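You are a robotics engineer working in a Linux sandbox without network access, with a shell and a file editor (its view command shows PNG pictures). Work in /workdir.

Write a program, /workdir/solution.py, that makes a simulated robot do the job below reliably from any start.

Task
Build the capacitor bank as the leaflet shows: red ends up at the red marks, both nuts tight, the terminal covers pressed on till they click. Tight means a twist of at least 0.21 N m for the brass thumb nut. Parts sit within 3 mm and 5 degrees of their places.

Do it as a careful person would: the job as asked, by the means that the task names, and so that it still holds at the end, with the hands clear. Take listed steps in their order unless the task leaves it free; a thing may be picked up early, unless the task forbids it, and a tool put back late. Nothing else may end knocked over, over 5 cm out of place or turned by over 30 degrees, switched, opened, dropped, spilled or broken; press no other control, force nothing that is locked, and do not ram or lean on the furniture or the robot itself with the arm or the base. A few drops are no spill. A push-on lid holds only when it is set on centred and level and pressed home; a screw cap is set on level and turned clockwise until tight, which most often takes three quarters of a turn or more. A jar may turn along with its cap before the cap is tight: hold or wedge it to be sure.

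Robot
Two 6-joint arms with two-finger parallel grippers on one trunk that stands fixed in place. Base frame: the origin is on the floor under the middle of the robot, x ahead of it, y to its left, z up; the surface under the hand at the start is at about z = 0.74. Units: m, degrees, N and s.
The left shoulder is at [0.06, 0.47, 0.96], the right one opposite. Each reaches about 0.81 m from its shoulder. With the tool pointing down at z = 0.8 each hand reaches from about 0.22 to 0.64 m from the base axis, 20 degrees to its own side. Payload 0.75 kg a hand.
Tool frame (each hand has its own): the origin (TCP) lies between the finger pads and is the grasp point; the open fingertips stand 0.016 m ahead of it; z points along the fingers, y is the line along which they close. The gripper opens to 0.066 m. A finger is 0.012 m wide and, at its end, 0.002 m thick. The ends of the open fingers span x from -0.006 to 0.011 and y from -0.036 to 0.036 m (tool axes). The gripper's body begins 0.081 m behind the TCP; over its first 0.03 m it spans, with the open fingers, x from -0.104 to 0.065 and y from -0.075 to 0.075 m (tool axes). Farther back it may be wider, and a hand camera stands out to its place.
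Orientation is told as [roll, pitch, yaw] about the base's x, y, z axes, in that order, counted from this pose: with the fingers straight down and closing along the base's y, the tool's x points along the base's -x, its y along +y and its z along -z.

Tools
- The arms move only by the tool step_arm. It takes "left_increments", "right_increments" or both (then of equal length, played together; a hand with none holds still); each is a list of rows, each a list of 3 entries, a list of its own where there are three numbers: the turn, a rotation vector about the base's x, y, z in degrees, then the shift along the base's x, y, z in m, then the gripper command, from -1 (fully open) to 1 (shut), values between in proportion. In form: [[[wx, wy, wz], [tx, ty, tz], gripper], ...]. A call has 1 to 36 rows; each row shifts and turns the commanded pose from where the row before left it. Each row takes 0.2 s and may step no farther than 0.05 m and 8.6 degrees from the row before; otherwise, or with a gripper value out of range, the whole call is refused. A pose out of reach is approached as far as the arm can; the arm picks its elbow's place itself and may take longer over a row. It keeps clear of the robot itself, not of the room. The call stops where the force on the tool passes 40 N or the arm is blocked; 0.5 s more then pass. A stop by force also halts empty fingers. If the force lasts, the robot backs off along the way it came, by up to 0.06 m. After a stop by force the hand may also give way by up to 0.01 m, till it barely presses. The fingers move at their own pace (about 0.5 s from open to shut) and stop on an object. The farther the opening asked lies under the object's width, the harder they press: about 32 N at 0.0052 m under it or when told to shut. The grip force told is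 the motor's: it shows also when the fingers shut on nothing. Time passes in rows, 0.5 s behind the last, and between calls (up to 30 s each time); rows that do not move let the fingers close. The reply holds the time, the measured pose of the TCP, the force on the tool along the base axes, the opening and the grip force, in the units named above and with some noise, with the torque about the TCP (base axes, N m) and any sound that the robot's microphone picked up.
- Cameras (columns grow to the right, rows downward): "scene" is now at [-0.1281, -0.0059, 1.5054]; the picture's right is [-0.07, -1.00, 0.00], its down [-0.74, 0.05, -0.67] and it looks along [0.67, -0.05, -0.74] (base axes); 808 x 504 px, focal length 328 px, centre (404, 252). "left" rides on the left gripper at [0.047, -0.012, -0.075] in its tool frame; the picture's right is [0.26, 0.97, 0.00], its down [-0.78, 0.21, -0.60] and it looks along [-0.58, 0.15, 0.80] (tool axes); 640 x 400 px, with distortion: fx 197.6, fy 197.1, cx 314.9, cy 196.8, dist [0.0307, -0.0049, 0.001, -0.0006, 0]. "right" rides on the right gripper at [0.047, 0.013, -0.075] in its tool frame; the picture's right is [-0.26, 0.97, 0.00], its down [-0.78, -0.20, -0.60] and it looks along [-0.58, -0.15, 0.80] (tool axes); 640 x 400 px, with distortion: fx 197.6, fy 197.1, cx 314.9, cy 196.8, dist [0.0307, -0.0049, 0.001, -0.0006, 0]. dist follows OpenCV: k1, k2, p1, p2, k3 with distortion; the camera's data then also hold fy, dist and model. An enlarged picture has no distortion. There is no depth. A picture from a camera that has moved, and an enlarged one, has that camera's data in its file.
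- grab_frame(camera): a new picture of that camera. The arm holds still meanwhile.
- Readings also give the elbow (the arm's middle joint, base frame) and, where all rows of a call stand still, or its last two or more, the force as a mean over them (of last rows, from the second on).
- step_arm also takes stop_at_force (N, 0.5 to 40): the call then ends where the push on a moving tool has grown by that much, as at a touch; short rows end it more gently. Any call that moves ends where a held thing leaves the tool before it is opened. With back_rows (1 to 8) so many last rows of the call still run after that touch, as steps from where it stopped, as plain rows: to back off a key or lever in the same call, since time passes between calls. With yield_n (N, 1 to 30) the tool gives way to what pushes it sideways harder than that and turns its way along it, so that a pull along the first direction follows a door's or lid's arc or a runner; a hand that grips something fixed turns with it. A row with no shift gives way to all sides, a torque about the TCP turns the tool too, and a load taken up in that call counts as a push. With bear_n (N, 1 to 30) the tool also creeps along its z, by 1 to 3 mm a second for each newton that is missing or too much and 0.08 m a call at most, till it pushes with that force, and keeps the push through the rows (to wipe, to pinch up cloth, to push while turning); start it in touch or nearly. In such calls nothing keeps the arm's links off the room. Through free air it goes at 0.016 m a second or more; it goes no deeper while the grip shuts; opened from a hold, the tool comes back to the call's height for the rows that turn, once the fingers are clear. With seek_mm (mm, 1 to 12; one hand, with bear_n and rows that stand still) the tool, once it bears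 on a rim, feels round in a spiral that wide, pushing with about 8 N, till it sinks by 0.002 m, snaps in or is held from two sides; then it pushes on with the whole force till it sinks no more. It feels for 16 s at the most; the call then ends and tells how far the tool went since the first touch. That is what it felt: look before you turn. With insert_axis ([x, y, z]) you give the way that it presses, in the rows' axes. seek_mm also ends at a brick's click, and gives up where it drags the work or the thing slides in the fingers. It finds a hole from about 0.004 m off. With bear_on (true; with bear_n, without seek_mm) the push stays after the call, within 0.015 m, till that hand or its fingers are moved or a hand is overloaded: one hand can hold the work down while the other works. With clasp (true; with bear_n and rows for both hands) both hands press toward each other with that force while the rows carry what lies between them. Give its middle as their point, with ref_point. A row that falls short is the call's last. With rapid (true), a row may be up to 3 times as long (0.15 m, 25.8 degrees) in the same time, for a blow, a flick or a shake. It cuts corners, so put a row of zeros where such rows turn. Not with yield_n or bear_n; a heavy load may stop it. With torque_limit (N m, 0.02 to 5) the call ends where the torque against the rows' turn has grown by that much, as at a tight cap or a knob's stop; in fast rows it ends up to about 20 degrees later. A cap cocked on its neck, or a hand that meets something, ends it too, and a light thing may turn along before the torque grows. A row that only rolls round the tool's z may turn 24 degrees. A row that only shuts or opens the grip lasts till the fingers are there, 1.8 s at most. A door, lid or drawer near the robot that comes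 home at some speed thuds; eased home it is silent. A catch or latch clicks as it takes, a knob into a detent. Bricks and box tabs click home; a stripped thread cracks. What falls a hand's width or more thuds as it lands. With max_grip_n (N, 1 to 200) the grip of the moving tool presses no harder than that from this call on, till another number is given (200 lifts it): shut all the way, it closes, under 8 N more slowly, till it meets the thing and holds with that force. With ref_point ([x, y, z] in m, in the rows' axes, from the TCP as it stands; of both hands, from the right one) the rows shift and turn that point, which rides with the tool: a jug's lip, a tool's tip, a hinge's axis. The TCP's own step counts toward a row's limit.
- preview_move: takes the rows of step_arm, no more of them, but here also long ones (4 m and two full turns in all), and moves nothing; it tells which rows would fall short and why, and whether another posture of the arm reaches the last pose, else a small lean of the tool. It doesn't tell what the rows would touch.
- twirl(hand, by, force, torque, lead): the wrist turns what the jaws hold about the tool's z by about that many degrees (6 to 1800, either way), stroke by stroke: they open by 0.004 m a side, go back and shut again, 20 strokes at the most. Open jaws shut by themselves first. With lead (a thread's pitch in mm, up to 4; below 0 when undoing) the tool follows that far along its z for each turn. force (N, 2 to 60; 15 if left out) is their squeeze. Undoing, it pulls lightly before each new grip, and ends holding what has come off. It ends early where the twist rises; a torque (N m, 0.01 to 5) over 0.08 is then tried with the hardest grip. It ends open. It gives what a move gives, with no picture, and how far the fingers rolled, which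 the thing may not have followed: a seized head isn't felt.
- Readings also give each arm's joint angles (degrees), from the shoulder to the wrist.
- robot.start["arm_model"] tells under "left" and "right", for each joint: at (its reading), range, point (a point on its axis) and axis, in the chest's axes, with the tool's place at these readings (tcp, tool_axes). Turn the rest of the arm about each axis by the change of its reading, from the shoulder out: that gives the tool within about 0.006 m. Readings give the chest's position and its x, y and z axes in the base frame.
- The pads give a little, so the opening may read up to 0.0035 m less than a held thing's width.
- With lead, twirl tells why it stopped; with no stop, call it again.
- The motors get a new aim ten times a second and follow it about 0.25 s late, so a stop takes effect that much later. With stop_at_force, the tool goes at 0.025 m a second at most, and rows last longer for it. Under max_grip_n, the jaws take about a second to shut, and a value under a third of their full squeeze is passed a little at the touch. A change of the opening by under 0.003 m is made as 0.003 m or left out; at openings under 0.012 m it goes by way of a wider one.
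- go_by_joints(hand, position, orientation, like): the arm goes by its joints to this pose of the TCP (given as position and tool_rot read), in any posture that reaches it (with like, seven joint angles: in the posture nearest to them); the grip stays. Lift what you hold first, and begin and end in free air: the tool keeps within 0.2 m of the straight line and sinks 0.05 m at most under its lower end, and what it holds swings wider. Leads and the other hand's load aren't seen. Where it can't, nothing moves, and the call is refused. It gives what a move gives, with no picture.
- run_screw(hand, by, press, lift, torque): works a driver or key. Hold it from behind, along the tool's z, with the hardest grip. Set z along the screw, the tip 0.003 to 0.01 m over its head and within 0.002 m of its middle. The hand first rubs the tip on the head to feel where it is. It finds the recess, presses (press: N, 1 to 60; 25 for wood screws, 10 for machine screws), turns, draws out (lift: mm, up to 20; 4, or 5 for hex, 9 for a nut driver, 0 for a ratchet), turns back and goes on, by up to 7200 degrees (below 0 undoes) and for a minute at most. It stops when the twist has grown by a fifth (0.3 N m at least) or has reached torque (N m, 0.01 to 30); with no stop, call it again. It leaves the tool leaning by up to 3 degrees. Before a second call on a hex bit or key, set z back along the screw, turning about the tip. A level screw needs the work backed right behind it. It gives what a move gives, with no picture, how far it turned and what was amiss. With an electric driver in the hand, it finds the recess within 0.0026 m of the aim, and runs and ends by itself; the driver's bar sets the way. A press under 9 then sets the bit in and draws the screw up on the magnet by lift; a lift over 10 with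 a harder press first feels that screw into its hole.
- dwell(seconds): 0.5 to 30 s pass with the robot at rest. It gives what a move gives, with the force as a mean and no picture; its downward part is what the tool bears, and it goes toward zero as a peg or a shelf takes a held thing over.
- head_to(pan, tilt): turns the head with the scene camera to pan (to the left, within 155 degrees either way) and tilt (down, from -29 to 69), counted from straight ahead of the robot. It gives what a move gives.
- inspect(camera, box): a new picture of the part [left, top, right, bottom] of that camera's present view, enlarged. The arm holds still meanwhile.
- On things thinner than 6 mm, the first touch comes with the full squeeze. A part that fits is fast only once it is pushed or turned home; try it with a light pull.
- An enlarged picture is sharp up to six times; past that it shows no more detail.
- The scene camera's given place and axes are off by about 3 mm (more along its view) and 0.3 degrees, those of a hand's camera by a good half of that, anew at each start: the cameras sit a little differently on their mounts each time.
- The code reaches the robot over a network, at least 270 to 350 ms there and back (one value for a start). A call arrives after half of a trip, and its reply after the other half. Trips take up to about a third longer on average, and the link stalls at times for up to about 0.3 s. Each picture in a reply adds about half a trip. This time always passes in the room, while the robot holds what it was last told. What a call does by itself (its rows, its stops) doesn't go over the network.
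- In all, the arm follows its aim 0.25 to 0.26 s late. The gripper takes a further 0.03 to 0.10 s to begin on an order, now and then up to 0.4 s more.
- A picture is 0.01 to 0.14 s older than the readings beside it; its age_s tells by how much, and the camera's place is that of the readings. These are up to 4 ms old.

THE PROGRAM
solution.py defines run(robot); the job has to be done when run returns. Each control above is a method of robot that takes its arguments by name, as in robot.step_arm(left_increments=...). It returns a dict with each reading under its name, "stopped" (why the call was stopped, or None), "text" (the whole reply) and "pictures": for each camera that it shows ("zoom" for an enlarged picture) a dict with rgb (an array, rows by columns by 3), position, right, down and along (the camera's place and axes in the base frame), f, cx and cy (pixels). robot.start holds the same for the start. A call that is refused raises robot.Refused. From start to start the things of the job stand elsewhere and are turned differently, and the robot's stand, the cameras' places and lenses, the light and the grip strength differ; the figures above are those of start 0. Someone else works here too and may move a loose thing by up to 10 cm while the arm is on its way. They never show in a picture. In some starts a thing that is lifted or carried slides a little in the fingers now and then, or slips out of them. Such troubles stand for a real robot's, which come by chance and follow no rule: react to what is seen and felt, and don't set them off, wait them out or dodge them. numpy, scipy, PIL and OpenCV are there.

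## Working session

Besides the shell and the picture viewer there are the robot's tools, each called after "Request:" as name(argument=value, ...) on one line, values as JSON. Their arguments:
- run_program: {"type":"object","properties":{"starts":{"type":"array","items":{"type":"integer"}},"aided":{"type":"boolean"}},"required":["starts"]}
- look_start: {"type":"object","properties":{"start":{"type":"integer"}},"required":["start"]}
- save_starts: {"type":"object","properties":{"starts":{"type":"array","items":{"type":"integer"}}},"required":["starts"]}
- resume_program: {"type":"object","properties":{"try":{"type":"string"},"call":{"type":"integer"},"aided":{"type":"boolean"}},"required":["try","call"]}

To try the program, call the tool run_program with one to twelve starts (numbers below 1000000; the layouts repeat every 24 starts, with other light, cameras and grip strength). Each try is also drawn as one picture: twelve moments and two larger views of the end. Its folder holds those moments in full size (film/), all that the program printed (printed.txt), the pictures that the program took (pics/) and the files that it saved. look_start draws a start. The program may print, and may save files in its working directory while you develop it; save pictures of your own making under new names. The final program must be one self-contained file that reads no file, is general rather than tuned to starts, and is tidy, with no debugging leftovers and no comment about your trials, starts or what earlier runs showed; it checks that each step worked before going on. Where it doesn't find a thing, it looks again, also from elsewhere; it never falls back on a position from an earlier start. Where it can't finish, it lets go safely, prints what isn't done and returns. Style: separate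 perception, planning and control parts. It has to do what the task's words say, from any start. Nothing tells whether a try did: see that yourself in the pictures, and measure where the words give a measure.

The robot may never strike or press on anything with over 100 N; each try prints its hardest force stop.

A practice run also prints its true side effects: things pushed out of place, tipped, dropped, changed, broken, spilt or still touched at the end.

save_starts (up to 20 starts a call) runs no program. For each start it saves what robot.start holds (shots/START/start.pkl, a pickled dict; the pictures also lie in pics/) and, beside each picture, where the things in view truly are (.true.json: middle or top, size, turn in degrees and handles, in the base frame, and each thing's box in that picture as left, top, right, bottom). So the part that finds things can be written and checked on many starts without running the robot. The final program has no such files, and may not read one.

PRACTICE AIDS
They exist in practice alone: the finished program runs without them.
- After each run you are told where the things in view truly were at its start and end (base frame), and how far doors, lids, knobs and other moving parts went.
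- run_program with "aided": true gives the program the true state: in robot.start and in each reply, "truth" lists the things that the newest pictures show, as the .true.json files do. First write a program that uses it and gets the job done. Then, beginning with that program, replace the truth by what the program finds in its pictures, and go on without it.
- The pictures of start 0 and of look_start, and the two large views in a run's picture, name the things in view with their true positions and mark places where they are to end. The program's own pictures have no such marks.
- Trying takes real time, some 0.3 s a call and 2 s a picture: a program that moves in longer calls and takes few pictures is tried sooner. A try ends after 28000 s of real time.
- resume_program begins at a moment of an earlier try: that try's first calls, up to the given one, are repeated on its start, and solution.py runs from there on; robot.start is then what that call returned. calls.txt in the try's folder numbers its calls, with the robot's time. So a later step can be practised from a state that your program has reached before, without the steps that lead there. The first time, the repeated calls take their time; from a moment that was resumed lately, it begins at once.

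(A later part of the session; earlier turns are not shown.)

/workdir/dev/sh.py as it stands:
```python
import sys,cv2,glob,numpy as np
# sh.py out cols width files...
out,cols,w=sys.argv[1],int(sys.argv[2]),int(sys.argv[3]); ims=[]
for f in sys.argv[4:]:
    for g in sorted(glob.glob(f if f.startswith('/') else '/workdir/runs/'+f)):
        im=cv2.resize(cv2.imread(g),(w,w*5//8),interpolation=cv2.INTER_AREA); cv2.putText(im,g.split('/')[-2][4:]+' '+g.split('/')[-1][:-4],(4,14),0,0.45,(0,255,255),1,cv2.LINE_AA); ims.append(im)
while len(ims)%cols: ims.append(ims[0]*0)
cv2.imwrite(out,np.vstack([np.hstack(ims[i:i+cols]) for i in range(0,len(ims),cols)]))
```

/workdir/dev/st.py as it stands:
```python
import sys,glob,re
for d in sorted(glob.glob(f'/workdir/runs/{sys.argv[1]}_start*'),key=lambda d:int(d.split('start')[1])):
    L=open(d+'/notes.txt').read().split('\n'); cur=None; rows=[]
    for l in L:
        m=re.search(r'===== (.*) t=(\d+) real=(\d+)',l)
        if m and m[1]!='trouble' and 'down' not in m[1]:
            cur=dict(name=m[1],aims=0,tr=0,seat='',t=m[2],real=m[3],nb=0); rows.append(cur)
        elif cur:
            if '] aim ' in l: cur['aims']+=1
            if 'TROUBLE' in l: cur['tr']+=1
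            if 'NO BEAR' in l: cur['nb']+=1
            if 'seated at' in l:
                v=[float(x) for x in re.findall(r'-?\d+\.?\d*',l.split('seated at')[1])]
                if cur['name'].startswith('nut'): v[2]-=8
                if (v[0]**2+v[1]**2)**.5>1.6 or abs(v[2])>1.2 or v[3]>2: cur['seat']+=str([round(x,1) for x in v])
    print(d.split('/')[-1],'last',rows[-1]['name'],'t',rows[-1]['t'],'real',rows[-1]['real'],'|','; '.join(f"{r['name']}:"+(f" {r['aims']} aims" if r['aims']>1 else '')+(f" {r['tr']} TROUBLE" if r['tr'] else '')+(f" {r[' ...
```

```bash
cd /workdir/dev; python3 st.py 034 | tr ';' '\n' | grep -E "034|nut" | cut -c1-100; for r in 034_start{3,4,5,7,11} 035_start{2,8,9,10,20}; do echo "== $r"; sed -n '/===== nut 2 t/,/===== tight/p' ../runs/$r/notes.txt | grep -E "take|travel right|aim|held at|seated" | sed 's/  */ /g; s/\[ /[/g; s/ \]/]/g; s/-0\.\([] ]\)/0\1/g; s/\.\([] ]\)/\1/g' | grep -v " aim " | head -12 | cut -c1-150; done
```

```text
034_start2 last END t 1398 real 1809 | cell 1: 3 aims
034_start3 last END t 2035 real 3962 | bottom link 2: 2 aims
 nut 1: 1 nb
 nut 2: 4 aims
034_start4 last END t 2052 real 4017 | bottom link 1: 2 aims 1 nb
034_start5 last END t 2441 real 5053 | bottom link 1: 1 nb
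 nut 1: 4 aims[-1.4, 0.9, 1.9, 2.2]
 nut 2:[-1.8, -1.6, 1.6, 0.6]
034_start7 last END t 2062 real 4462 | bottom link 1: 2 aims
 tightening the nuts: 1 nb
034_start11 last END t 2173 real 4642 | bottom link 2: 3 aims
 nut 2: 6 aims
== 034_start3
[755] take 2.6664458339632335 right [0.48 -0.4 0.74]
[756] travel right 3 [-0.2 0.7 -1.8 0.1 0 0.4] q [-4.44 27.53 110.61 44.82 42.91 -109.16]
[767] travel right 2 [-0.2 0.6 -4.4 -0.3 0.6 0.3] q [53.41 47.18 49.57 -4.24 53.17 10.59]
[778] held at [-0.4 0 16.9 -3.1 3.8 0.1] landing [-0.51 -0.1 0]
[789] held at [1.1 1.7 19 0.3 0 0.2] landing [1.54 1.82 0]
[800] held at [1.1 0.8 18.8 -0.8 0.4 0.3] landing [1.44 0.98 0]
[817] held at [-1 -0.3 7.9 -0.2 0 -0.2] landing [1.03 -0.57 0]
[822] seated at [-0.71 -0.67 8.48] 0.6
== 034_start4
[910] take 4.234943340391281 right [0.33 -0.31 0.74]
[911] travel right 3 [-1.8 0 0.1 -0.1 -0.2 0.2] q [7.89 13.99 139.23 70.08 37.78 -135.4]
[925] travel right 2 [0.5 -0.2 -4.7 -0.1 0.3 0.2] q [56.38 48.4 48.73 3.69 48.69 -3.86]
[945] held at [-0.8 -0.5 8.2 -0.1 -0.2 0] landing [0.16 -0.18 0]
[950] seated at [-0.9 -0.36 8.32] 0.3
== 034_start5
[1155] take 2.035461954432101 right [0.47 -0.4 0.74]
[1156] travel right 3 [-0.9 0.7 -1.8 0.1 0.1 0.1] q [-1.96 29.29 104.95 31.35 51.92 -117.64]
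[1169] travel right 3 [-1 -0.1 -3.9 -0.3 0.2 0.4] q [55.63 43.19 55.43 0.79 55.84 -5.38]
[1184] held at [-0.9 -1 8.4 0.1 -0.3 -0.3] landing [-0.81 -0.96 0]
[1189] seated at [-1.76 -1.62 9.56] 0.6
== 034_start7
[810] take 3.3357158319183173 right [0.43 -0.39 0.74]
[811] travel right 3 [-1.1 -0.2 -0.1 -0.2 0.2 0.1] q [-1.05 22.22 120 37.67 45.84 -127.2]
[824] travel right 2 [-1 0.2 -1.9 -0.1 0.6 0.1] q [52.5 49.94 44.26 -0.04 56.74 -16.1]
[844] held at [-0.7 -0.7 8.2 0.1 -0.2 0.2] landing [0.3 0.42 0]
[849] seated at [-0.59 -1.18 8.5] 0.3
== 034_start11
[820] take 2.2776408951461247 right [0.54 -0.41 0.74]
[821] travel right 2 [-0.5 0.1 -1 -0.1 -0.1 -0.1] q [1.02 52.16 59.84 15.06 86.44 -140.13]
[832] travel right 2 [-0.5 -1.3 -2.6 -0.3 0.5 -0.4] q [52.62 43 55.47 -11.28 58.84 28.32]
[843] held at [0.2 0.8 18.9 -1 1.4 0] landing [0.12 0.89 0]
[852] held at [0.6 0.1 18.8 -0.8 1.1 -0.1] landing [0.42 0.03 0]
[861] held at [-0.9 0 18 -0.2 0.7 0.3] landing [-0.94 0.24 0]
[871] held at [-0.9 -1 16.5 -0.8 1.3 -0.1] landing [-0.03 -0.75 0]
[880] held at [2.3 1 19.5 0.2 -0.7 -0.2] landing [1.5 -0.5 0]
[896] held at [-1.1 -1 8.8 0 -0.1 -0.3] landing [-1.23 0.38 0]
[901] seated at [-0.97 -1.17 8.91] 0.1
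== 035_start2
[805] take 2.9730160580526763 right [0.49 -0.4 0.74]
[806] travel right 3 [1.5 0.6 -0.4 -0.1 -0.2 0.5] q [-5.69 26.78 111.5 48.03 39.7 -108.05]
[817] travel right 3 [-0.6 0.9 -1.1 -0.4 0.3 0.1] q [50.31 47.32 48.53 7.44 53.41 -10.19]
[830] held at [-0.2 0 16.8 -8 4.9 0] landing [-0.13 -0.35 0]
[841] held at [2.4 2.4 19.1 -0.2 -1.3 -0.8] landing [0.25 0.5 0]
[851] held at [-1.4 -0.9 18.3 -3.8 1.3 -0.6] landing [-1.06 -0.04 0]
[873] travel right 1 [2.3 -0.3 0.8 -0.5 -0.1 -0.3] q [-37.11 -26.14 111.3 2.08 92.27 -35.48]
[884] travel right 1 [2 -0.5 -0.6 0 -0.5 -0.4] q [45.72 42 64.42 33.02 35.78 -46.03]
[890] travel right 1 [-2 0.5 -4.5 0.1 -0.3 -0.3] q [-38.24 -26.87 112.92 2.73 91.61 -36.54]
[901] travel right 1 [0.3 2 0.9 0.6 -0.1 0.3] q [60.59 47.62 53.72 -35.8 50.33 63.97]
[907] travel right 3 [-0.9 -0.5 -3.7 -0.5 0.2 -0.1] q [69.03 51.3 69.68 -42.94 33.37 72.74]
[928] travel right 2 [1.4 -1.4 0.6 -0.4 -0.1 -0.1] q [-37.55 -26.12 111.32 2.05 92.33 -36.13]
== 035_start8
[764] take 3.6386401139644695 right [0.35 -0.42 0.74]
[765] travel right 3 [0.6 -0.3 -0.5 0 -0.1 -0.3] q [32.12 15.45 133.56 -43.99 46.48 135.7]
[776] travel right 3 [0.2 -0.5 -3.7 -0.6 0.1 -0.5] q [54.04 47.69 48.99 -6.69 53.22 8.38]
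[797] held at [-1.8 -1.2 11.4 -8.5 7.8 0.1] landing [0.61 0.91 0]
[807] held at [-0.6 0.2 18.4 0.5 0.5 0.4] landing [-0.36 0.29 0]
[817] held at [-0.3 -0.4 18.6 -0.3 0.8 0.6] landing [-0.05 -0.16 0]
[831] held at [1.8 -0.3 19.2 -0.2 0.7 0.1] landing [0.5 -1.25 0]
[840] held at [-1.1 -0.2 18.9 0.2 0.8 0.9] landing [-0.86 -0.14 0]
[853] held at [2.3 0.7 19.3 -0.1 0.7 0.3] landing [1.75 0 0]
[862] held at [0.4 2.4 19.1 0.1 -0.1 0.2] landing [-1 1.5 0]
[872] held at [-1.7 -1 17.8 -1 0.8 -0.3] landing [-1.42 -1.22 0]
[882] held at [1.8 2.7 19 -0.2 0.2 -0.2] landing [1 1.75 0]
== 035_start9
[863] take 3.535386513420646 right [0.42 -0.53 0.74]
[864] travel right 3 [0.8 0.2 0.3 0.3 -0.2 0] q [10.65 23.17 121.16 -47.48 50.46 130]
[880] travel right 2 [0.8 -0.8 -2.7 -0.2 0 -0.3] q [53.1 44.19 57 -6.26 45.12 9.82]
[893] held at [0.7 1.5 19.1 -0.5 -0.5 0.1] landing [0 0 0]
[904] held at [-0.6 -0.9 18.4 -2.3 1.4 -0.2] landing [0.74 -0.58 0]
[915] held at [0.3 1.5 19.4 0 0.4 0.1] landing [-0.75 0.5 0]
[926] held at [1.4 1.6 19.3 -1.2 1.6 0] landing [0.75 1.25 0]
[935] held at [-0.3 -0.4 18.3 -1.3 1.2 0.3] landing [-0.13 -0.29 0]
[953] held at [-1.5 -1.2 8.2 0 0 0.4] landing [0.2 -1.2 0]
[959] seated at [-0.57 -0.02 8.02] 0.9
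== 035_start10
[764] take 3.8387438006786834 right [0.39 -0.34 0.74]
[765] travel right 3 [0 1.2 0.4 0.4 0 0] q [37.01 15.37 133.38 -60.89 31.16 113.99]
[776] travel right 3 [1.9 -1.2 -2.1 -0.2 0 0] q [53.36 46.69 50.89 -6.01 52.32 7.54]
[790] held at [-0.2 0.2 18.3 -2.7 2.7 0.1] landing [0.11 0.76 0]
[800] held at [0.7 0.6 19 0.7 0.1 0.3] landing [0 -0.5 0]
[809] held at [-0.7 0 17.9 0.2 0.6 0.1] landing [-1.07 0.25 0]
[822] held at [1.9 -0.8 19 0.6 0.6 0.5] landing [1.25 -0.25 0]
[835] held at [1.1 -1.5 19.1 -0.1 0.4 -0.1] landing [-0.5 -1.5 0]
[844] held at [1.3 2 19.3 0.7 0.7 0.3] landing [0.5 1.5 0]
[858] held at [-0.1 1.5 19.1 -0.2 0.3 0.2] landing [-1.5 1.25 0]
[870] held at [2.1 -0.7 19.2 -0.4 -0.2 -0.3] landing [1.25 -1.5 0]
[881] held at [-0.8 -0.2 17.4 -0.1 0.5 0.2] landing [-1.15 0.26 0]
== 035_start20
[780] take 28.23018988673418 right [0.36 -0.34 0.74]
[781] travel right 3 [1.2 0.2 0 -0.2 -0.1 0.1] q [2.87 24.74 118.02 39.69 59.44 -137.77]
[794] travel right 3 [-0.6 -0.9 -3.4 -0.2 0.6 -0.1] q [52.48 59.07 28.08 5.8 60.58 -8.11]
[808] held at [0.5 0.1 18.7 -0.1 0.6 0.1] landing [1.25 0.02 0]
[824] held at [-1 -1 8.3 -0.2 0.3 0.4] landing [0.65 0.4 0]
[830] seated at [-0.35 -0.35 8.68] 0.5
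```

```bash
cd /workdir/dev; cat src/20_vision.py
```

```text
# ======================================================================================
# Perception: fitting shapes to pictures
# ======================================================================================

class Body:
    """A thing with a shape and a believed pose in the base frame."""

    def __init__(self, shape, T, kind=""):
        self.shape, self.T, self.kind = shape, T, kind

    @property
    def p(self):
        return self.T[:3, 3]

    @property
    def axis(self):
        return self.T[:3, 2]


def tints(rgb):
    """The colour qualities of white-balanced pixels (0 to 1), in the order of their numbers."""
    r, g, b = rgb[..., 0], rgb[..., 1], rgb[..., 2]
    warm = np.minimum(r, g)
    low, high = np.minimum(warm, b), np.maximum(np.maximum(r, g), b)
    scale = 1 / (high + 0.06)
    pale = 0.45 * np.log(low + 0.04)
    return np.stack([pale, -0.45 * np.log(high + 0.04),
                     np.maximum((r - np.maximum(g, b)) * scale - 0.15, 0),
                     np.maximum((b - np.maximum(r, g)) * scale, 0),
                     np.maximum((g - np.maximum(r, b)) * scale, 0) * 2,
                     np.maximum((warm - b - 2 * np.maximum(g - r, 0)) * scale, 0) * 1.2,
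                     pale, 0 * pale], -1)


def greyness(rgb):
    """1 for pixels without colour, 0 for those with a clear one."""
    return np.clip((0.42 - np.ptp(rgb, axis=-1) / (rgb.max(-1) + 0.1)) / 0.14, 0, 1)


class View:
    """A picture. Its camera sits at mount in the frame T, which is the hand for a hand's camera."""

    def __init__(self, picture, T, mount, white=(1, 1, 1)):
        self.rgb = picture["rgb"].astype(np.float32) / (255 * np.array(white, np.float32))
        self.focal = np.array([picture["f"], picture.get("fy", picture["f"])])
        self.centre = np.array([picture["cx"], picture["cy"]]) - 0.5
        self.bend = picture.get("dist")
        self.T, self.mount = T, mount
        self.screens = []   # bodies that only hide others
        self.plain = 0.6    # how much a sharp edge counts if its colours are off, as they are in the hand's shade

    @property
    def camera(self):
        return self.T @ self.mount

    def project(self, points):
        """Pixels of points; those behind or far beside the camera come out far off the picture."""
        local = carry(inverse(self.camera), points)
        flat = local[..., :2] / np.maximum(local[..., 2:], 1e-4)
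        if self.bend is not None:
            k1, k2, p1, p2, _ = self.bend
            a, b = flat[..., 0], flat[..., 1]
            square = np.minimum(a * a + b * b, 5.0)
            flat = flat * (1 + k1 * square + k2 * square ** 2)[..., None] + np.stack(
                [2 * p1 * a * b + p2 * (square + 2 * a * a), p1 * (square + 2 * b * b) + 2 * p2 * a * b], -1
            ) * (square < 5.0)[..., None]
        return np.where(local[..., 2:] > 1e-3, flat * self.focal + self.centre, -1e4)

    def rays(self, pixels):
        flat = (np.array(pixels, float) - self.centre) / self.focal
        if self.bend is not None:
            flat = cv2.undistortPoints(flat.reshape(-1, 1, 2), np.eye(3), np.array(self.bend)).reshape(flat.shape)
        return unit(np.concatenate([flat, np.ones_like(flat[..., :1])], -1) @ self.camera[:3, :3].T)

    def on_level(self, pixels, z):
        rays, eye = self.rays(pixels), self.camera[:3, 3]
        return eye + rays * (z - eye[2]) / rays[..., 2:]

    def inside(self, pixels, border=3):
        return ((pixels > border) & (pixels < np.array(self.rgb.shape[1::-1]) - 1 - border)).all(-1)

    def sample(self, pixels):
        pixels = pixels.astype(np.float32)
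        return cv2.remap(self.rgb, pixels[..., 0], pixels[..., 1], cv2.INTER_LINEAR, borderMode=cv2.BORDER_REPLICATE)

    def hidden(self, points, bodies):
        covered = np.zeros(len(points), bool)
        for body in list(bodies) + self.screens:
            back = inverse(body.T)
            open_ones = np.flatnonzero(~covered)
            start = carry(back, points[open_ones])
            ray = carry(back, self.camera[:3, 3]) - start
            for solid in body.shape.solids:
                covered[open_ones[solid.blocks(start, ray)]] = True
        return covered


class Trace:
    """The edges of some bodies that should show in a view."""

    def __init__(self, view, bodies, others=()):
        self.view, self.bodies = view, bodies
        eye = view.camera[:3, 3]
        rows = [body.shape.outline(carry(inverse(body.T), eye)) for body in bodies]
        self.owner = np.repeat(np.arange(len(bodies)), [len(r) for r in rows])
        self.rows = np.vstack(rows)
        self.update()
        self.keep(view.inside(self.pixels) & (self.weight > 0.02) & ((self.tint != PLAIN) | (view.plain > 0)))
        lifted = self.points + 0.5 * MM * (self.world[:, 3] + unit(eye - self.points))
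        self.keep(~view.hidden(lifted, list(bodies) + [b for b in others if b not in bodies]))

    def keep(self, chosen):
        self.rows, self.owner = self.rows[chosen], self.owner[chosen]
        self.update()

    def update(self):
        """Projects the edges anew from the present poses."""
        poses = np.array([body.T for body in self.bodies])[self.owner]
        self.world = np.einsum("nij,nkj->nki", poses[:, :3, :3], self.rows[:, :12].reshape(-1, 4, 3))
        self.points = self.world[:, 0] + poses[:, :3, 3]
        self.tint = self.rows[:, 12].astype(int)
        self.pixels = self.view.project(self.points)
        along, inward = (self.view.project(self.points + 1e-4 * self.world[:, k]) - self.pixels for k in (1, 2))
        self.normal = unit(along[:, ::-1] * (1, -1))
        self.normal *= np.where((self.normal * inward).sum(1) < 0, -1, 1)[:, None]
        self.weight = np.minimum(np.linalg.norm(along, axis=1) / 1e-4 * self.rows[:, 13] / 5, 1.5)

    @property
    def keys(self):
        """For each edge: its tint * 8 + the direction of its normal, in eighths of a turn."""
        return self.tint * 8 + np.round(np.arctan2(self.normal[:, 1], self.normal[:, 0]) / (np.pi / 4)).astype(int) % 8

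    def motion(self, thing):
        """How the pixels move with a twist of a body or of the view (rows by 2 by 6)."""
        camera = self.view.camera
        local = carry(inverse(camera), self.points)
        per_shift = (camera[:3, :2].T[None] - (local[:, :2] / local[:, 2:])[:, :, None] * camera[:3, 2]) \
            * (self.view.focal[0] / local[:, 2])[:, None, None]
        rates = np.concatenate([per_shift, np.cross((self.points - thing.T[:3, 3])[:, None], per_shift)], 2)
        if thing is self.view:
            return -rates
        return rates * np.array([body is thing for body in self.bodies])[self.owner][:, None, None]

    def match(self, reach):
        """Looks for each edge along its normal. Gives the offsets in pixels and how sure each is (0 to 1)."""
        if not len(self.rows):
            return np.zeros(0), np.zeros(0)
        stride = 0.5 if reach < 5 else 1.0
        pad, near = int(2 / stride), int(1 / stride)
        steps = np.arange(-round(reach / stride) - pad, round(reach / stride) + pad + 1) * stride
        line = self.pixels[:, None] + steps[:, None] * self.normal[:, None]
        aside = (np.clip(1.5 * self.weight, 1.1, 2.2)[:, None] * self.normal[:, ::-1] * (1, -1))[:, None]
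        colours = sum(self.view.sample(line + k * aside) for k in (-1, 0, 1)) / 3
        quality = np.take_along_axis(tints(colours), self.tint[:, None, None], 2)[..., 0]
        count, span = len(steps) - 2 * pad, int(np.ceil(1.5 / stride))

        def change(values, offset, width):
            return values[:, pad + offset + width:][:, :count] - values[:, pad + offset - width:][:, :count]

        rise = change(quality, 0, span)
        rise = np.where((self.tint == STEEL)[:, None], np.abs(rise) * greyness(colours[:, 2 * pad:]), rise)
        before, here, after = (np.linalg.norm(change(colours, k, near), axis=2) for k in (-1, 0, 1))
        contrast = here / (colours[:, pad:-pad].mean(2) + 0.15)
        sharp = self.view.plain * np.clip((contrast - 2.2 * np.median(contrast) - 0.01) / 0.06, 0, 1)
        sure = np.maximum(np.clip((rise - 0.02) / 0.13, 0, 1) * (here > 0.025), sharp) * (here >= before) * (here >= after)
        offsets = steps[pad:-pad]
        best = np.argmax(sure * (1 + np.clip(rise, 0, 0.6)) * np.exp(-(offsets / reach) ** 2), 1)
        before, here, after, sure = (a[np.arange(len(best)), best] for a in (before, here, after, sure))
        fine = 0.5 * (before - after) / np.minimum(before - 2 * here + after, -1e-6)
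        return offsets[best] + stride * np.clip(fine, -0.5, 0.5), sure

    def support(self, body=None):
        """The share of the edges that the picture bears out, and how much edge is in sight."""
        offsets, sure = self.match(2.5)
        tolerance = np.clip(0.35 * MM * self.view.focal[0] / np.linalg.norm(self.points - self.view.camera[:3, 3], axis=1), 1.2, 2.2)
        weight = self.weight * np.array([body in (None, b) for b in self.bodies])[self.owner]
        seen = (np.abs(offsets) < tolerance) * np.minimum(2 * sure, 1)
        telling = weight * np.where(self.tint >= STEEL, 0.35, 1)
        return float(telling @ seen / (telling.sum() + 1e-6)), float(weight.sum())


BLUR = 0.4   # pixels by which all edges of a picture may lie inside or outside their true places


def refine(views, bodies, free, others=(), reaches=(6, 3, 2), priors=None):
    """Moves the free things ({view or body: slack}) till the bodies' edges lie on those in the pictures.

    The slack counts from the pose in priors, or else from the present one. Gives the traces and, for each free
    thing, the covariance of its twist.
    """
    origin = {thing: (priors or {}).get(thing, thing.T) for thing in free}
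    ends = np.cumsum([0] + [basis.shape[1] for basis in free.values()])
    part = {thing: slice(a, b) for thing, a, b in zip(free, ends, ends[1:])}
    x = np.concatenate([np.linalg.lstsq(basis, twist_between(origin[thing], thing.T), rcond=None)[0]
                        for thing, basis in free.items()] + [[0]])
    for number, reach in enumerate(reaches):
        if number in (0, len(reaches) - 1):
            traces = [Trace(view, bodies, others) for view in views]
        for _ in range(2):
            rates, offsets, weights = [], [], []
            for trace in traces:
                offset, sure = trace.match(reach)
                rates.append(np.column_stack([np.einsum("ni,nij->nj", trace.normal, trace.motion(thing)) @ basis
                                              for thing, basis in free.items()] + [np.full(len(offset), BLUR)]))
                offsets.append(offset)
                weights.append(sure * trace.weight / 0.45 ** 2)
            rates, offsets, weights = np.vstack(rates), np.concatenate(offsets), np.concatenate(weights)
            step, x[-1] = np.zeros(len(x)), 0
            for width in np.array([0.6, 0.4, 0.25, 0.25]) * reach:
                robust = weights / (1 + ((offsets - rates @ step) / width) ** 2) ** 2
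                firmness = rates.T @ (rates * robust[:, None]) + np.eye(len(x))
                step = np.linalg.solve(firmness, rates.T @ (robust * offsets) - x)
            x = x + step
            for thing, basis in free.items():
                thing.T = nudged(origin[thing], basis @ x[part[thing]])
            for trace in traces:
                trace.update()
    spread = np.linalg.inv(firmness)
    return traces, {thing: basis @ spread[part[thing], part[thing]] @ basis.T for thing, basis in free.items()}


def edges_in(image, low, high):
    """The rows, columns and uphill directions of the edges in an image with one channel or more."""
    dx, dy = (cv2.Sobel(image * 1000, cv2.CV_32F, a, 1 - a).reshape(*image.shape[:2], -1) for a in (1, 0))
    steepest = np.argmax(dx ** 2 + dy ** 2, 2)[..., None]
    dx, dy = (np.take_along_axis(d, steepest, 2)[..., 0] for d in (dx, dy))
    rows, columns = np.nonzero(cv2.Canny(dx.astype(np.int16), dy.astype(np.int16), low, high, L2gradient=True))
    return rows, columns, np.arctan2(dy[rows, columns], dx[rows, columns])


def edge_distances(view, window, keys, shrink):
    """For each key (tint * 8 + direction): the distance from each pixel of the window to such an edge."""
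    (left, top), (right, bottom) = window
    patch = cv2.resize(view.rgb[top:bottom, left:right], None, fx=1 / shrink, fy=1 / shrink,
                       interpolation=cv2.INTER_AREA)
    smooth = cv2.GaussianBlur(patch, (0, 0), 0.8)
    qualities = tints(smooth)
    maps = np.zeros((len(keys),) + patch.shape[:2], np.float32)

    def distances(rows, columns, chosen):
        clear = np.ones(patch.shape[:2], np.uint8)
        clear[rows[chosen], columns[chosen]] = 0
        return np.minimum(cv2.distanceTransform(clear, cv2.DIST_L2, 3), 100) * shrink

    for tint in set(keys // 8):
        rows, columns, heading = edges_in(qualities[..., tint], 200, 330)
        for index in np.flatnonzero(keys // 8 == tint):
            way = keys[index] % 8 * np.pi / 4
            agree = np.cos(heading - way)
            chosen = agree > 0.78
            if tint == STEEL:
                within = patch[(rows + round(2 * np.sin(way))).clip(0, len(patch) - 1),
                               (columns + round(2 * np.cos(way))).clip(0, patch.shape[1] - 1)]
                chosen = (np.abs(agree) > 0.78) & (greyness(within) > 0.5)
            maps[index] = distances(rows, columns, chosen)
    if view.plain:
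        rows, columns, heading = edges_in(0.45 * np.log(smooth + 0.12), 90, 160)
        for way in range(4):
            any_edge = distances(rows, columns, np.abs(np.cos(heading - way * np.pi / 4)) > 0.85)
            maps[keys % 4 == way] = np.minimum(maps[keys % 4 == way], 1.5 * any_edge + 1)
    return maps


def search(view, bodies, thing, basis, others=(), count=1200):
    """Moves one thing (the view or a body), within its slack, to where the edges fit best."""
    trace = Trace(view, bodies, others)
    if len(trace.rows) < 8:
        return
    dice = np.random.default_rng(0)
    if len(trace.rows) > 220:
        trace.keep(dice.choice(len(trace.rows), 220, replace=False, p=trace.weight / trace.weight.sum()))
        trace.weight = np.ones(220)
    rates = trace.motion(thing) @ basis
    metric = np.einsum("nij,nik->jk", rates, rates) / len(rates)
    spread = np.sqrt(np.trace(metric))
    if spread < 1.5:
        return
    limit = np.array(view.rgb.shape[1::-1])
    window = np.clip([trace.pixels.min(0) - 3 * spread - 8, trace.pixels.max(0) + 3 * spread + 8], 0, limit).astype(int)
    keys, layer = np.unique(trace.keys, return_inverse=True)
    shrink = 2 if np.prod(window[1] - window[0]) > 90000 else 1
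    maps = edge_distances(view, window, keys, shrink)
    weight = trace.weight / trace.weight.sum()
    flat_rates = rates.reshape(-1, basis.shape[1]).T.astype(np.float32) / shrink
    base = ((trace.pixels - window[0] + 0.5) / shrink).astype(np.float32)

    def cost(tries, cap):
        at = (base + (tries.astype(np.float32) @ flat_rates).reshape(len(tries), -1, 2)).astype(np.int32)
        far = maps[layer, at[..., 1].clip(0, maps.shape[1] - 1), at[..., 0].clip(0, maps.shape[2] - 1)]
        return np.minimum(far / cap, 1) @ weight + 0.004 * (tries ** 2).sum(1)

    tries = dice.normal(size=(count, basis.shape[1])) * dice.uniform(0.3, 1.6, (count, 1))
    for cap in np.geomspace(max(0.7 * spread, 3.0), 2.5, 7):
        best = tries[np.argsort(cost(tries, cap))[:24]]
        stride = np.linalg.cholesky(np.linalg.inv(np.eye(len(metric)) * 4 + metric / (0.25 * cap) ** 2))
        steps = dice.normal(size=(count // 2, len(metric))) * dice.uniform(0.3, 1.5, (count // 2, 1))
        tries = np.vstack([best, best[dice.integers(24, size=count // 2)] + steps @ stride.T])
    thing.T = nudged(thing.T, basis @ tries[np.argmin(cost(tries, 2.5))])


def locate(view, bodies, thing, basis, others=(), free=None, priors=None):
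    """Finds the pose of one thing within its slack, refined along with all free things. Gives the trace and its covariance.

    The fit starts both from a search and from the expected pose; the one that the picture bears out better is kept.
    """
    free = free or {thing: basis}
    expected = {each: each.T for each in free}
    search(view, bodies, thing, basis, others)
    fits = []
    for start in [thing.T] + [expected[thing]] * (size(twist_between(thing.T, expected[thing])) > 0):
        for each in free:
            each.T = start if each is thing else expected[each]
        (trace,), spreads = refine([view], bodies, free, others, priors={**expected, **(priors or {})})
        fits.append((trace.support()[0], trace, spreads[thing], {each: each.T for each in free}))
        if fits[-1][0] > 0.85:
            break
    _, trace, spread, poses = max(fits, key=lambda fit: fit[0])
    for each, T in poses.items():
        each.T = T
    return trace, spread


def credible(trace):
    """Whether a picture bears out enough of a fit. The more edge is in sight, the smaller a share will do."""
    share, in_sight = trace.support()
    return in_sight > 10 and share > np.interp(in_sight, (100, 300), (0.56, 0.43))
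```

```bash
cd /workdir/dev; ls ../runs/035_start8 | grep -E "^o0(8[0-4]).*track" | tr '\n' ' ';  ls ../runs/035_start10 | grep -E "^o0(79|8[0-1]).*track" | tr '\n' ' '; ls ../runs/035_start2/pics | wc -l; ls ../runs/035_start2/pics | tail -3; ls ../runs/035_start2 | grep "^c08" | tr '\n' ' '; cat hook.py | head -90; cat lib.py;  python3 sh.py /tmp/a.jpg 2 800 '035_start2/o0828*' '035_start2/o0799*' '035_start2/o0822*' '035_start10/o078*track*'
```

```text
o0805_track.jpg o0815_track.jpg o0829_track.jpg o0838_track.jpg o0798_track.jpg o0807_track.jpg 768
994_right.png
995_zoom.json
995_zoom.png
c0804_bearings.pkl c0805_nut.pkl c0807_bearings.pkl c0808_nut.pkl c0810_nut.pkl c0816_nut.pkl c0818_bearings.pkl c0819_nut.pkl c0821_bearings.pkl c0822_nut.pkl c0829_bearings.pkl c0830_nut.pkl c0832_bearings.pkl c0833_nut.pkl c0840_bearings.pkl c0841_nut.pkl c0843_bearings.pkl c0844_nut.pkl c0850_bearings.pkl c0851_nut.pkl c0853_bearings.pkl c0854_nut.pkl c0867_bearings.pkl c0868_nut.pkl c0869_nut.pkl c0885_bearings.pkl c0886_nut.pkl c0887_nut.pkl # ---------------- development harness (never in the final program) ----------------
import pickle, time, traceback, sys, base64, zlib
np.set_printoptions(precision=2,suppress=True,linewidth=200)
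class Logged:
    def __init__(s,robot):
        s.robot=robot; s.start=robot.start; s.Refused=robot.Refused; s.n=0; s.f=open('log.pkl','wb'); s.t0=time.time(); s.t=0
        pickle.dump(('start',{},robot.start),s.f)
    def __getattr__(s,name):
        if name.startswith('__'): raise AttributeError(name)
        def call(**k):
            s.n+=1
            w=time.time(); r=getattr(s.robot,name)(**k); s.t=r.get('t',s.t)
            rr=dict(r,real=time.time()-w)
            if rr.get('pictures'): rr['pictures']={c:{**p,'rgb':cv2.imencode('.jpg',p['rgb'],[1,97,cv2.IMWRITE_JPEG_SAMPLING_FACTOR,cv2.IMWRITE_JPEG_SAMPLING_FACTOR_444])[1]} for c,p in rr['pictures'].items()}
            pickle.dump((name,k,rr),s.f); s.f.flush()
            extra=[l for l in r.get('text','').split('\n') if not l.startswith(('left_','right_','chest','head pan','t:','taken','left joints','right joints','stops so far')) and l.strip()] if name not in('grab_frame','inspect') else []
            if extra or r.get('stopped'): note('  !',name,r.get('stopped'),extra)
            return r
        return call
ROBOT=None; NOTES=open('notes.txt','w')
def note(*a):
    print(f'[{ROBOT.n if ROBOT else 0}]',*a,file=NOTES,flush=True)
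def tw(t): return np.round(np.r_[t[:3]*1e3,t[3:]/DEG],1)
def overlay(tr,name,crop=False):
    v=tr.view; im=(255*np.clip(v.rgb,0,1)[:,:,::-1]**0.8).astype(np.uint8).copy()
    if len(tr.rows):
        off,sure=tr.match(2.5)
        for p,n,a,s in zip(tr.pixels,tr.normal,off,sure):
            c=(0,255,0) if s>0.2 and abs(a)<1.2 else (255,0,255); t=n[::-1]*(1,-1)*1.5
            cv2.line(im,tuple(np.round((p-t)*8).astype(int).tolist()),tuple(np.round((p+t)*8).astype(int).tolist()),c,1,cv2.LINE_AA,3)
    cv2.imwrite(f'o{ROBOT.n:04d}_{name}.jpg',im)

RESUME=None
def _ids(robot):
    d={('shape',k):v for k,v in SHAPES.items()}; d.update({('f',k):v for k,v in FINGERS.items()})
    d.update({('g',k):v for k,v in globals().items() if isinstance(v,(type,Shape)) and k[0].isupper()}); d['robot',0]=robot
    return d
def checkpoint(obj,label):
    back={id(v):k for k,v in _ids(ROBOT).items()}
    class P(pickle.Pickler):
        def persistent_id(s,o): return back.get(id(o))
    with open(f'state_{ROBOT.n}.pkl','wb') as f: P(f).dump((ROBOT.n,obj))
    note('=====',label,f't={ROBOT.t:.0f} real={time.time()-ROBOT.t0:.0f}')
def case(name,view,*args):
    back={id(v):k for k,v in _ids(ROBOT).items()}
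    class P(pickle.Pickler):
        def persistent_id(s,o): return back.get(id(o))
    rgb=view.rgb; view.rgb=cv2.imencode('.jpg',np.clip(rgb*200,0,255).round().astype(np.uint8),[1,98,cv2.IMWRITE_JPEG_SAMPLING_FACTOR,cv2.IMWRITE_JPEG_SAMPLING_FACTOR_444])[1]
    with open(f'c{ROBOT.n:04d}_{name}.pkl','wb') as f: P(f).dump((view,)+args)
    view.rgb=rgb
def restore(path):
    d=_ids(ROBOT)
    class U(pickle.Unpickler):
        def persistent_load(s,k): return d[tuple(k)]
    ROBOT.n,obj=U(open(path,'rb')).load()
    return obj

def renew(B):
    old=B.places; B.places=leaflet()
    for a,b in zip(old,B.places): b.part=a.part
def run(robot):
    global ROBOT; ROBOT=robot=Logged(robot)
    try: job(robot)
    except Exception: note(traceback.format_exc())
# loads the current sources plus offline tools
import glob,pickle,json,sys,time
sys.path.insert(0,'/workdir/dev')
for _f in sorted(glob.glob('/workdir/dev/src/*.py')): exec(compile(open(_f).read(),_f,'exec'))
exec(open('/workdir/dev/tools.py').read())
def load(run):
    L=[]; f=open(f'/workdir/runs/{run}/log.pkl','rb')
    while True:
        try: n,k,r=pickle.load(f)
        except Exception: break
        L.append((n,k,r))
    return L
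def pic(r,c=None):
    p=r['pictures']; p=dict(p[c] if c else next(iter(p.values())))
    if p['rgb'].ndim<3: p['rgb']=cv2.imdecode(p['rgb'],1)
    return p
def tw(t): return np.round(np.r_[t[:3]*1e3,t[3:]/DEG],1)

def _ids():
    d={('shape',k):v for k,v in SHAPES.items()}; d.update({('f',k):v for k,v in FINGERS.items()})
    d.update({('g',k):v for k,v in globals().items() if isinstance(v,(type,Shape)) and k[0].isupper()}); d['robot',0]=None
    return d
def unpick(path):
    d=_ids()
    class U(pickle.Unpickler):
        def persistent_load(s,k): return d.get(tuple(k))
    return U(open(path if path.startswith('/') else '/workdir/runs/'+path,'rb')).load()
def load_case(path):
    c=unpick(path); c[0].rgb=cv2.imdecode(c[0].rgb,1).astype(np.float32)/200
    return c
def note(*a): pass
def overlay(*a): pass
def case(*a): pass
```

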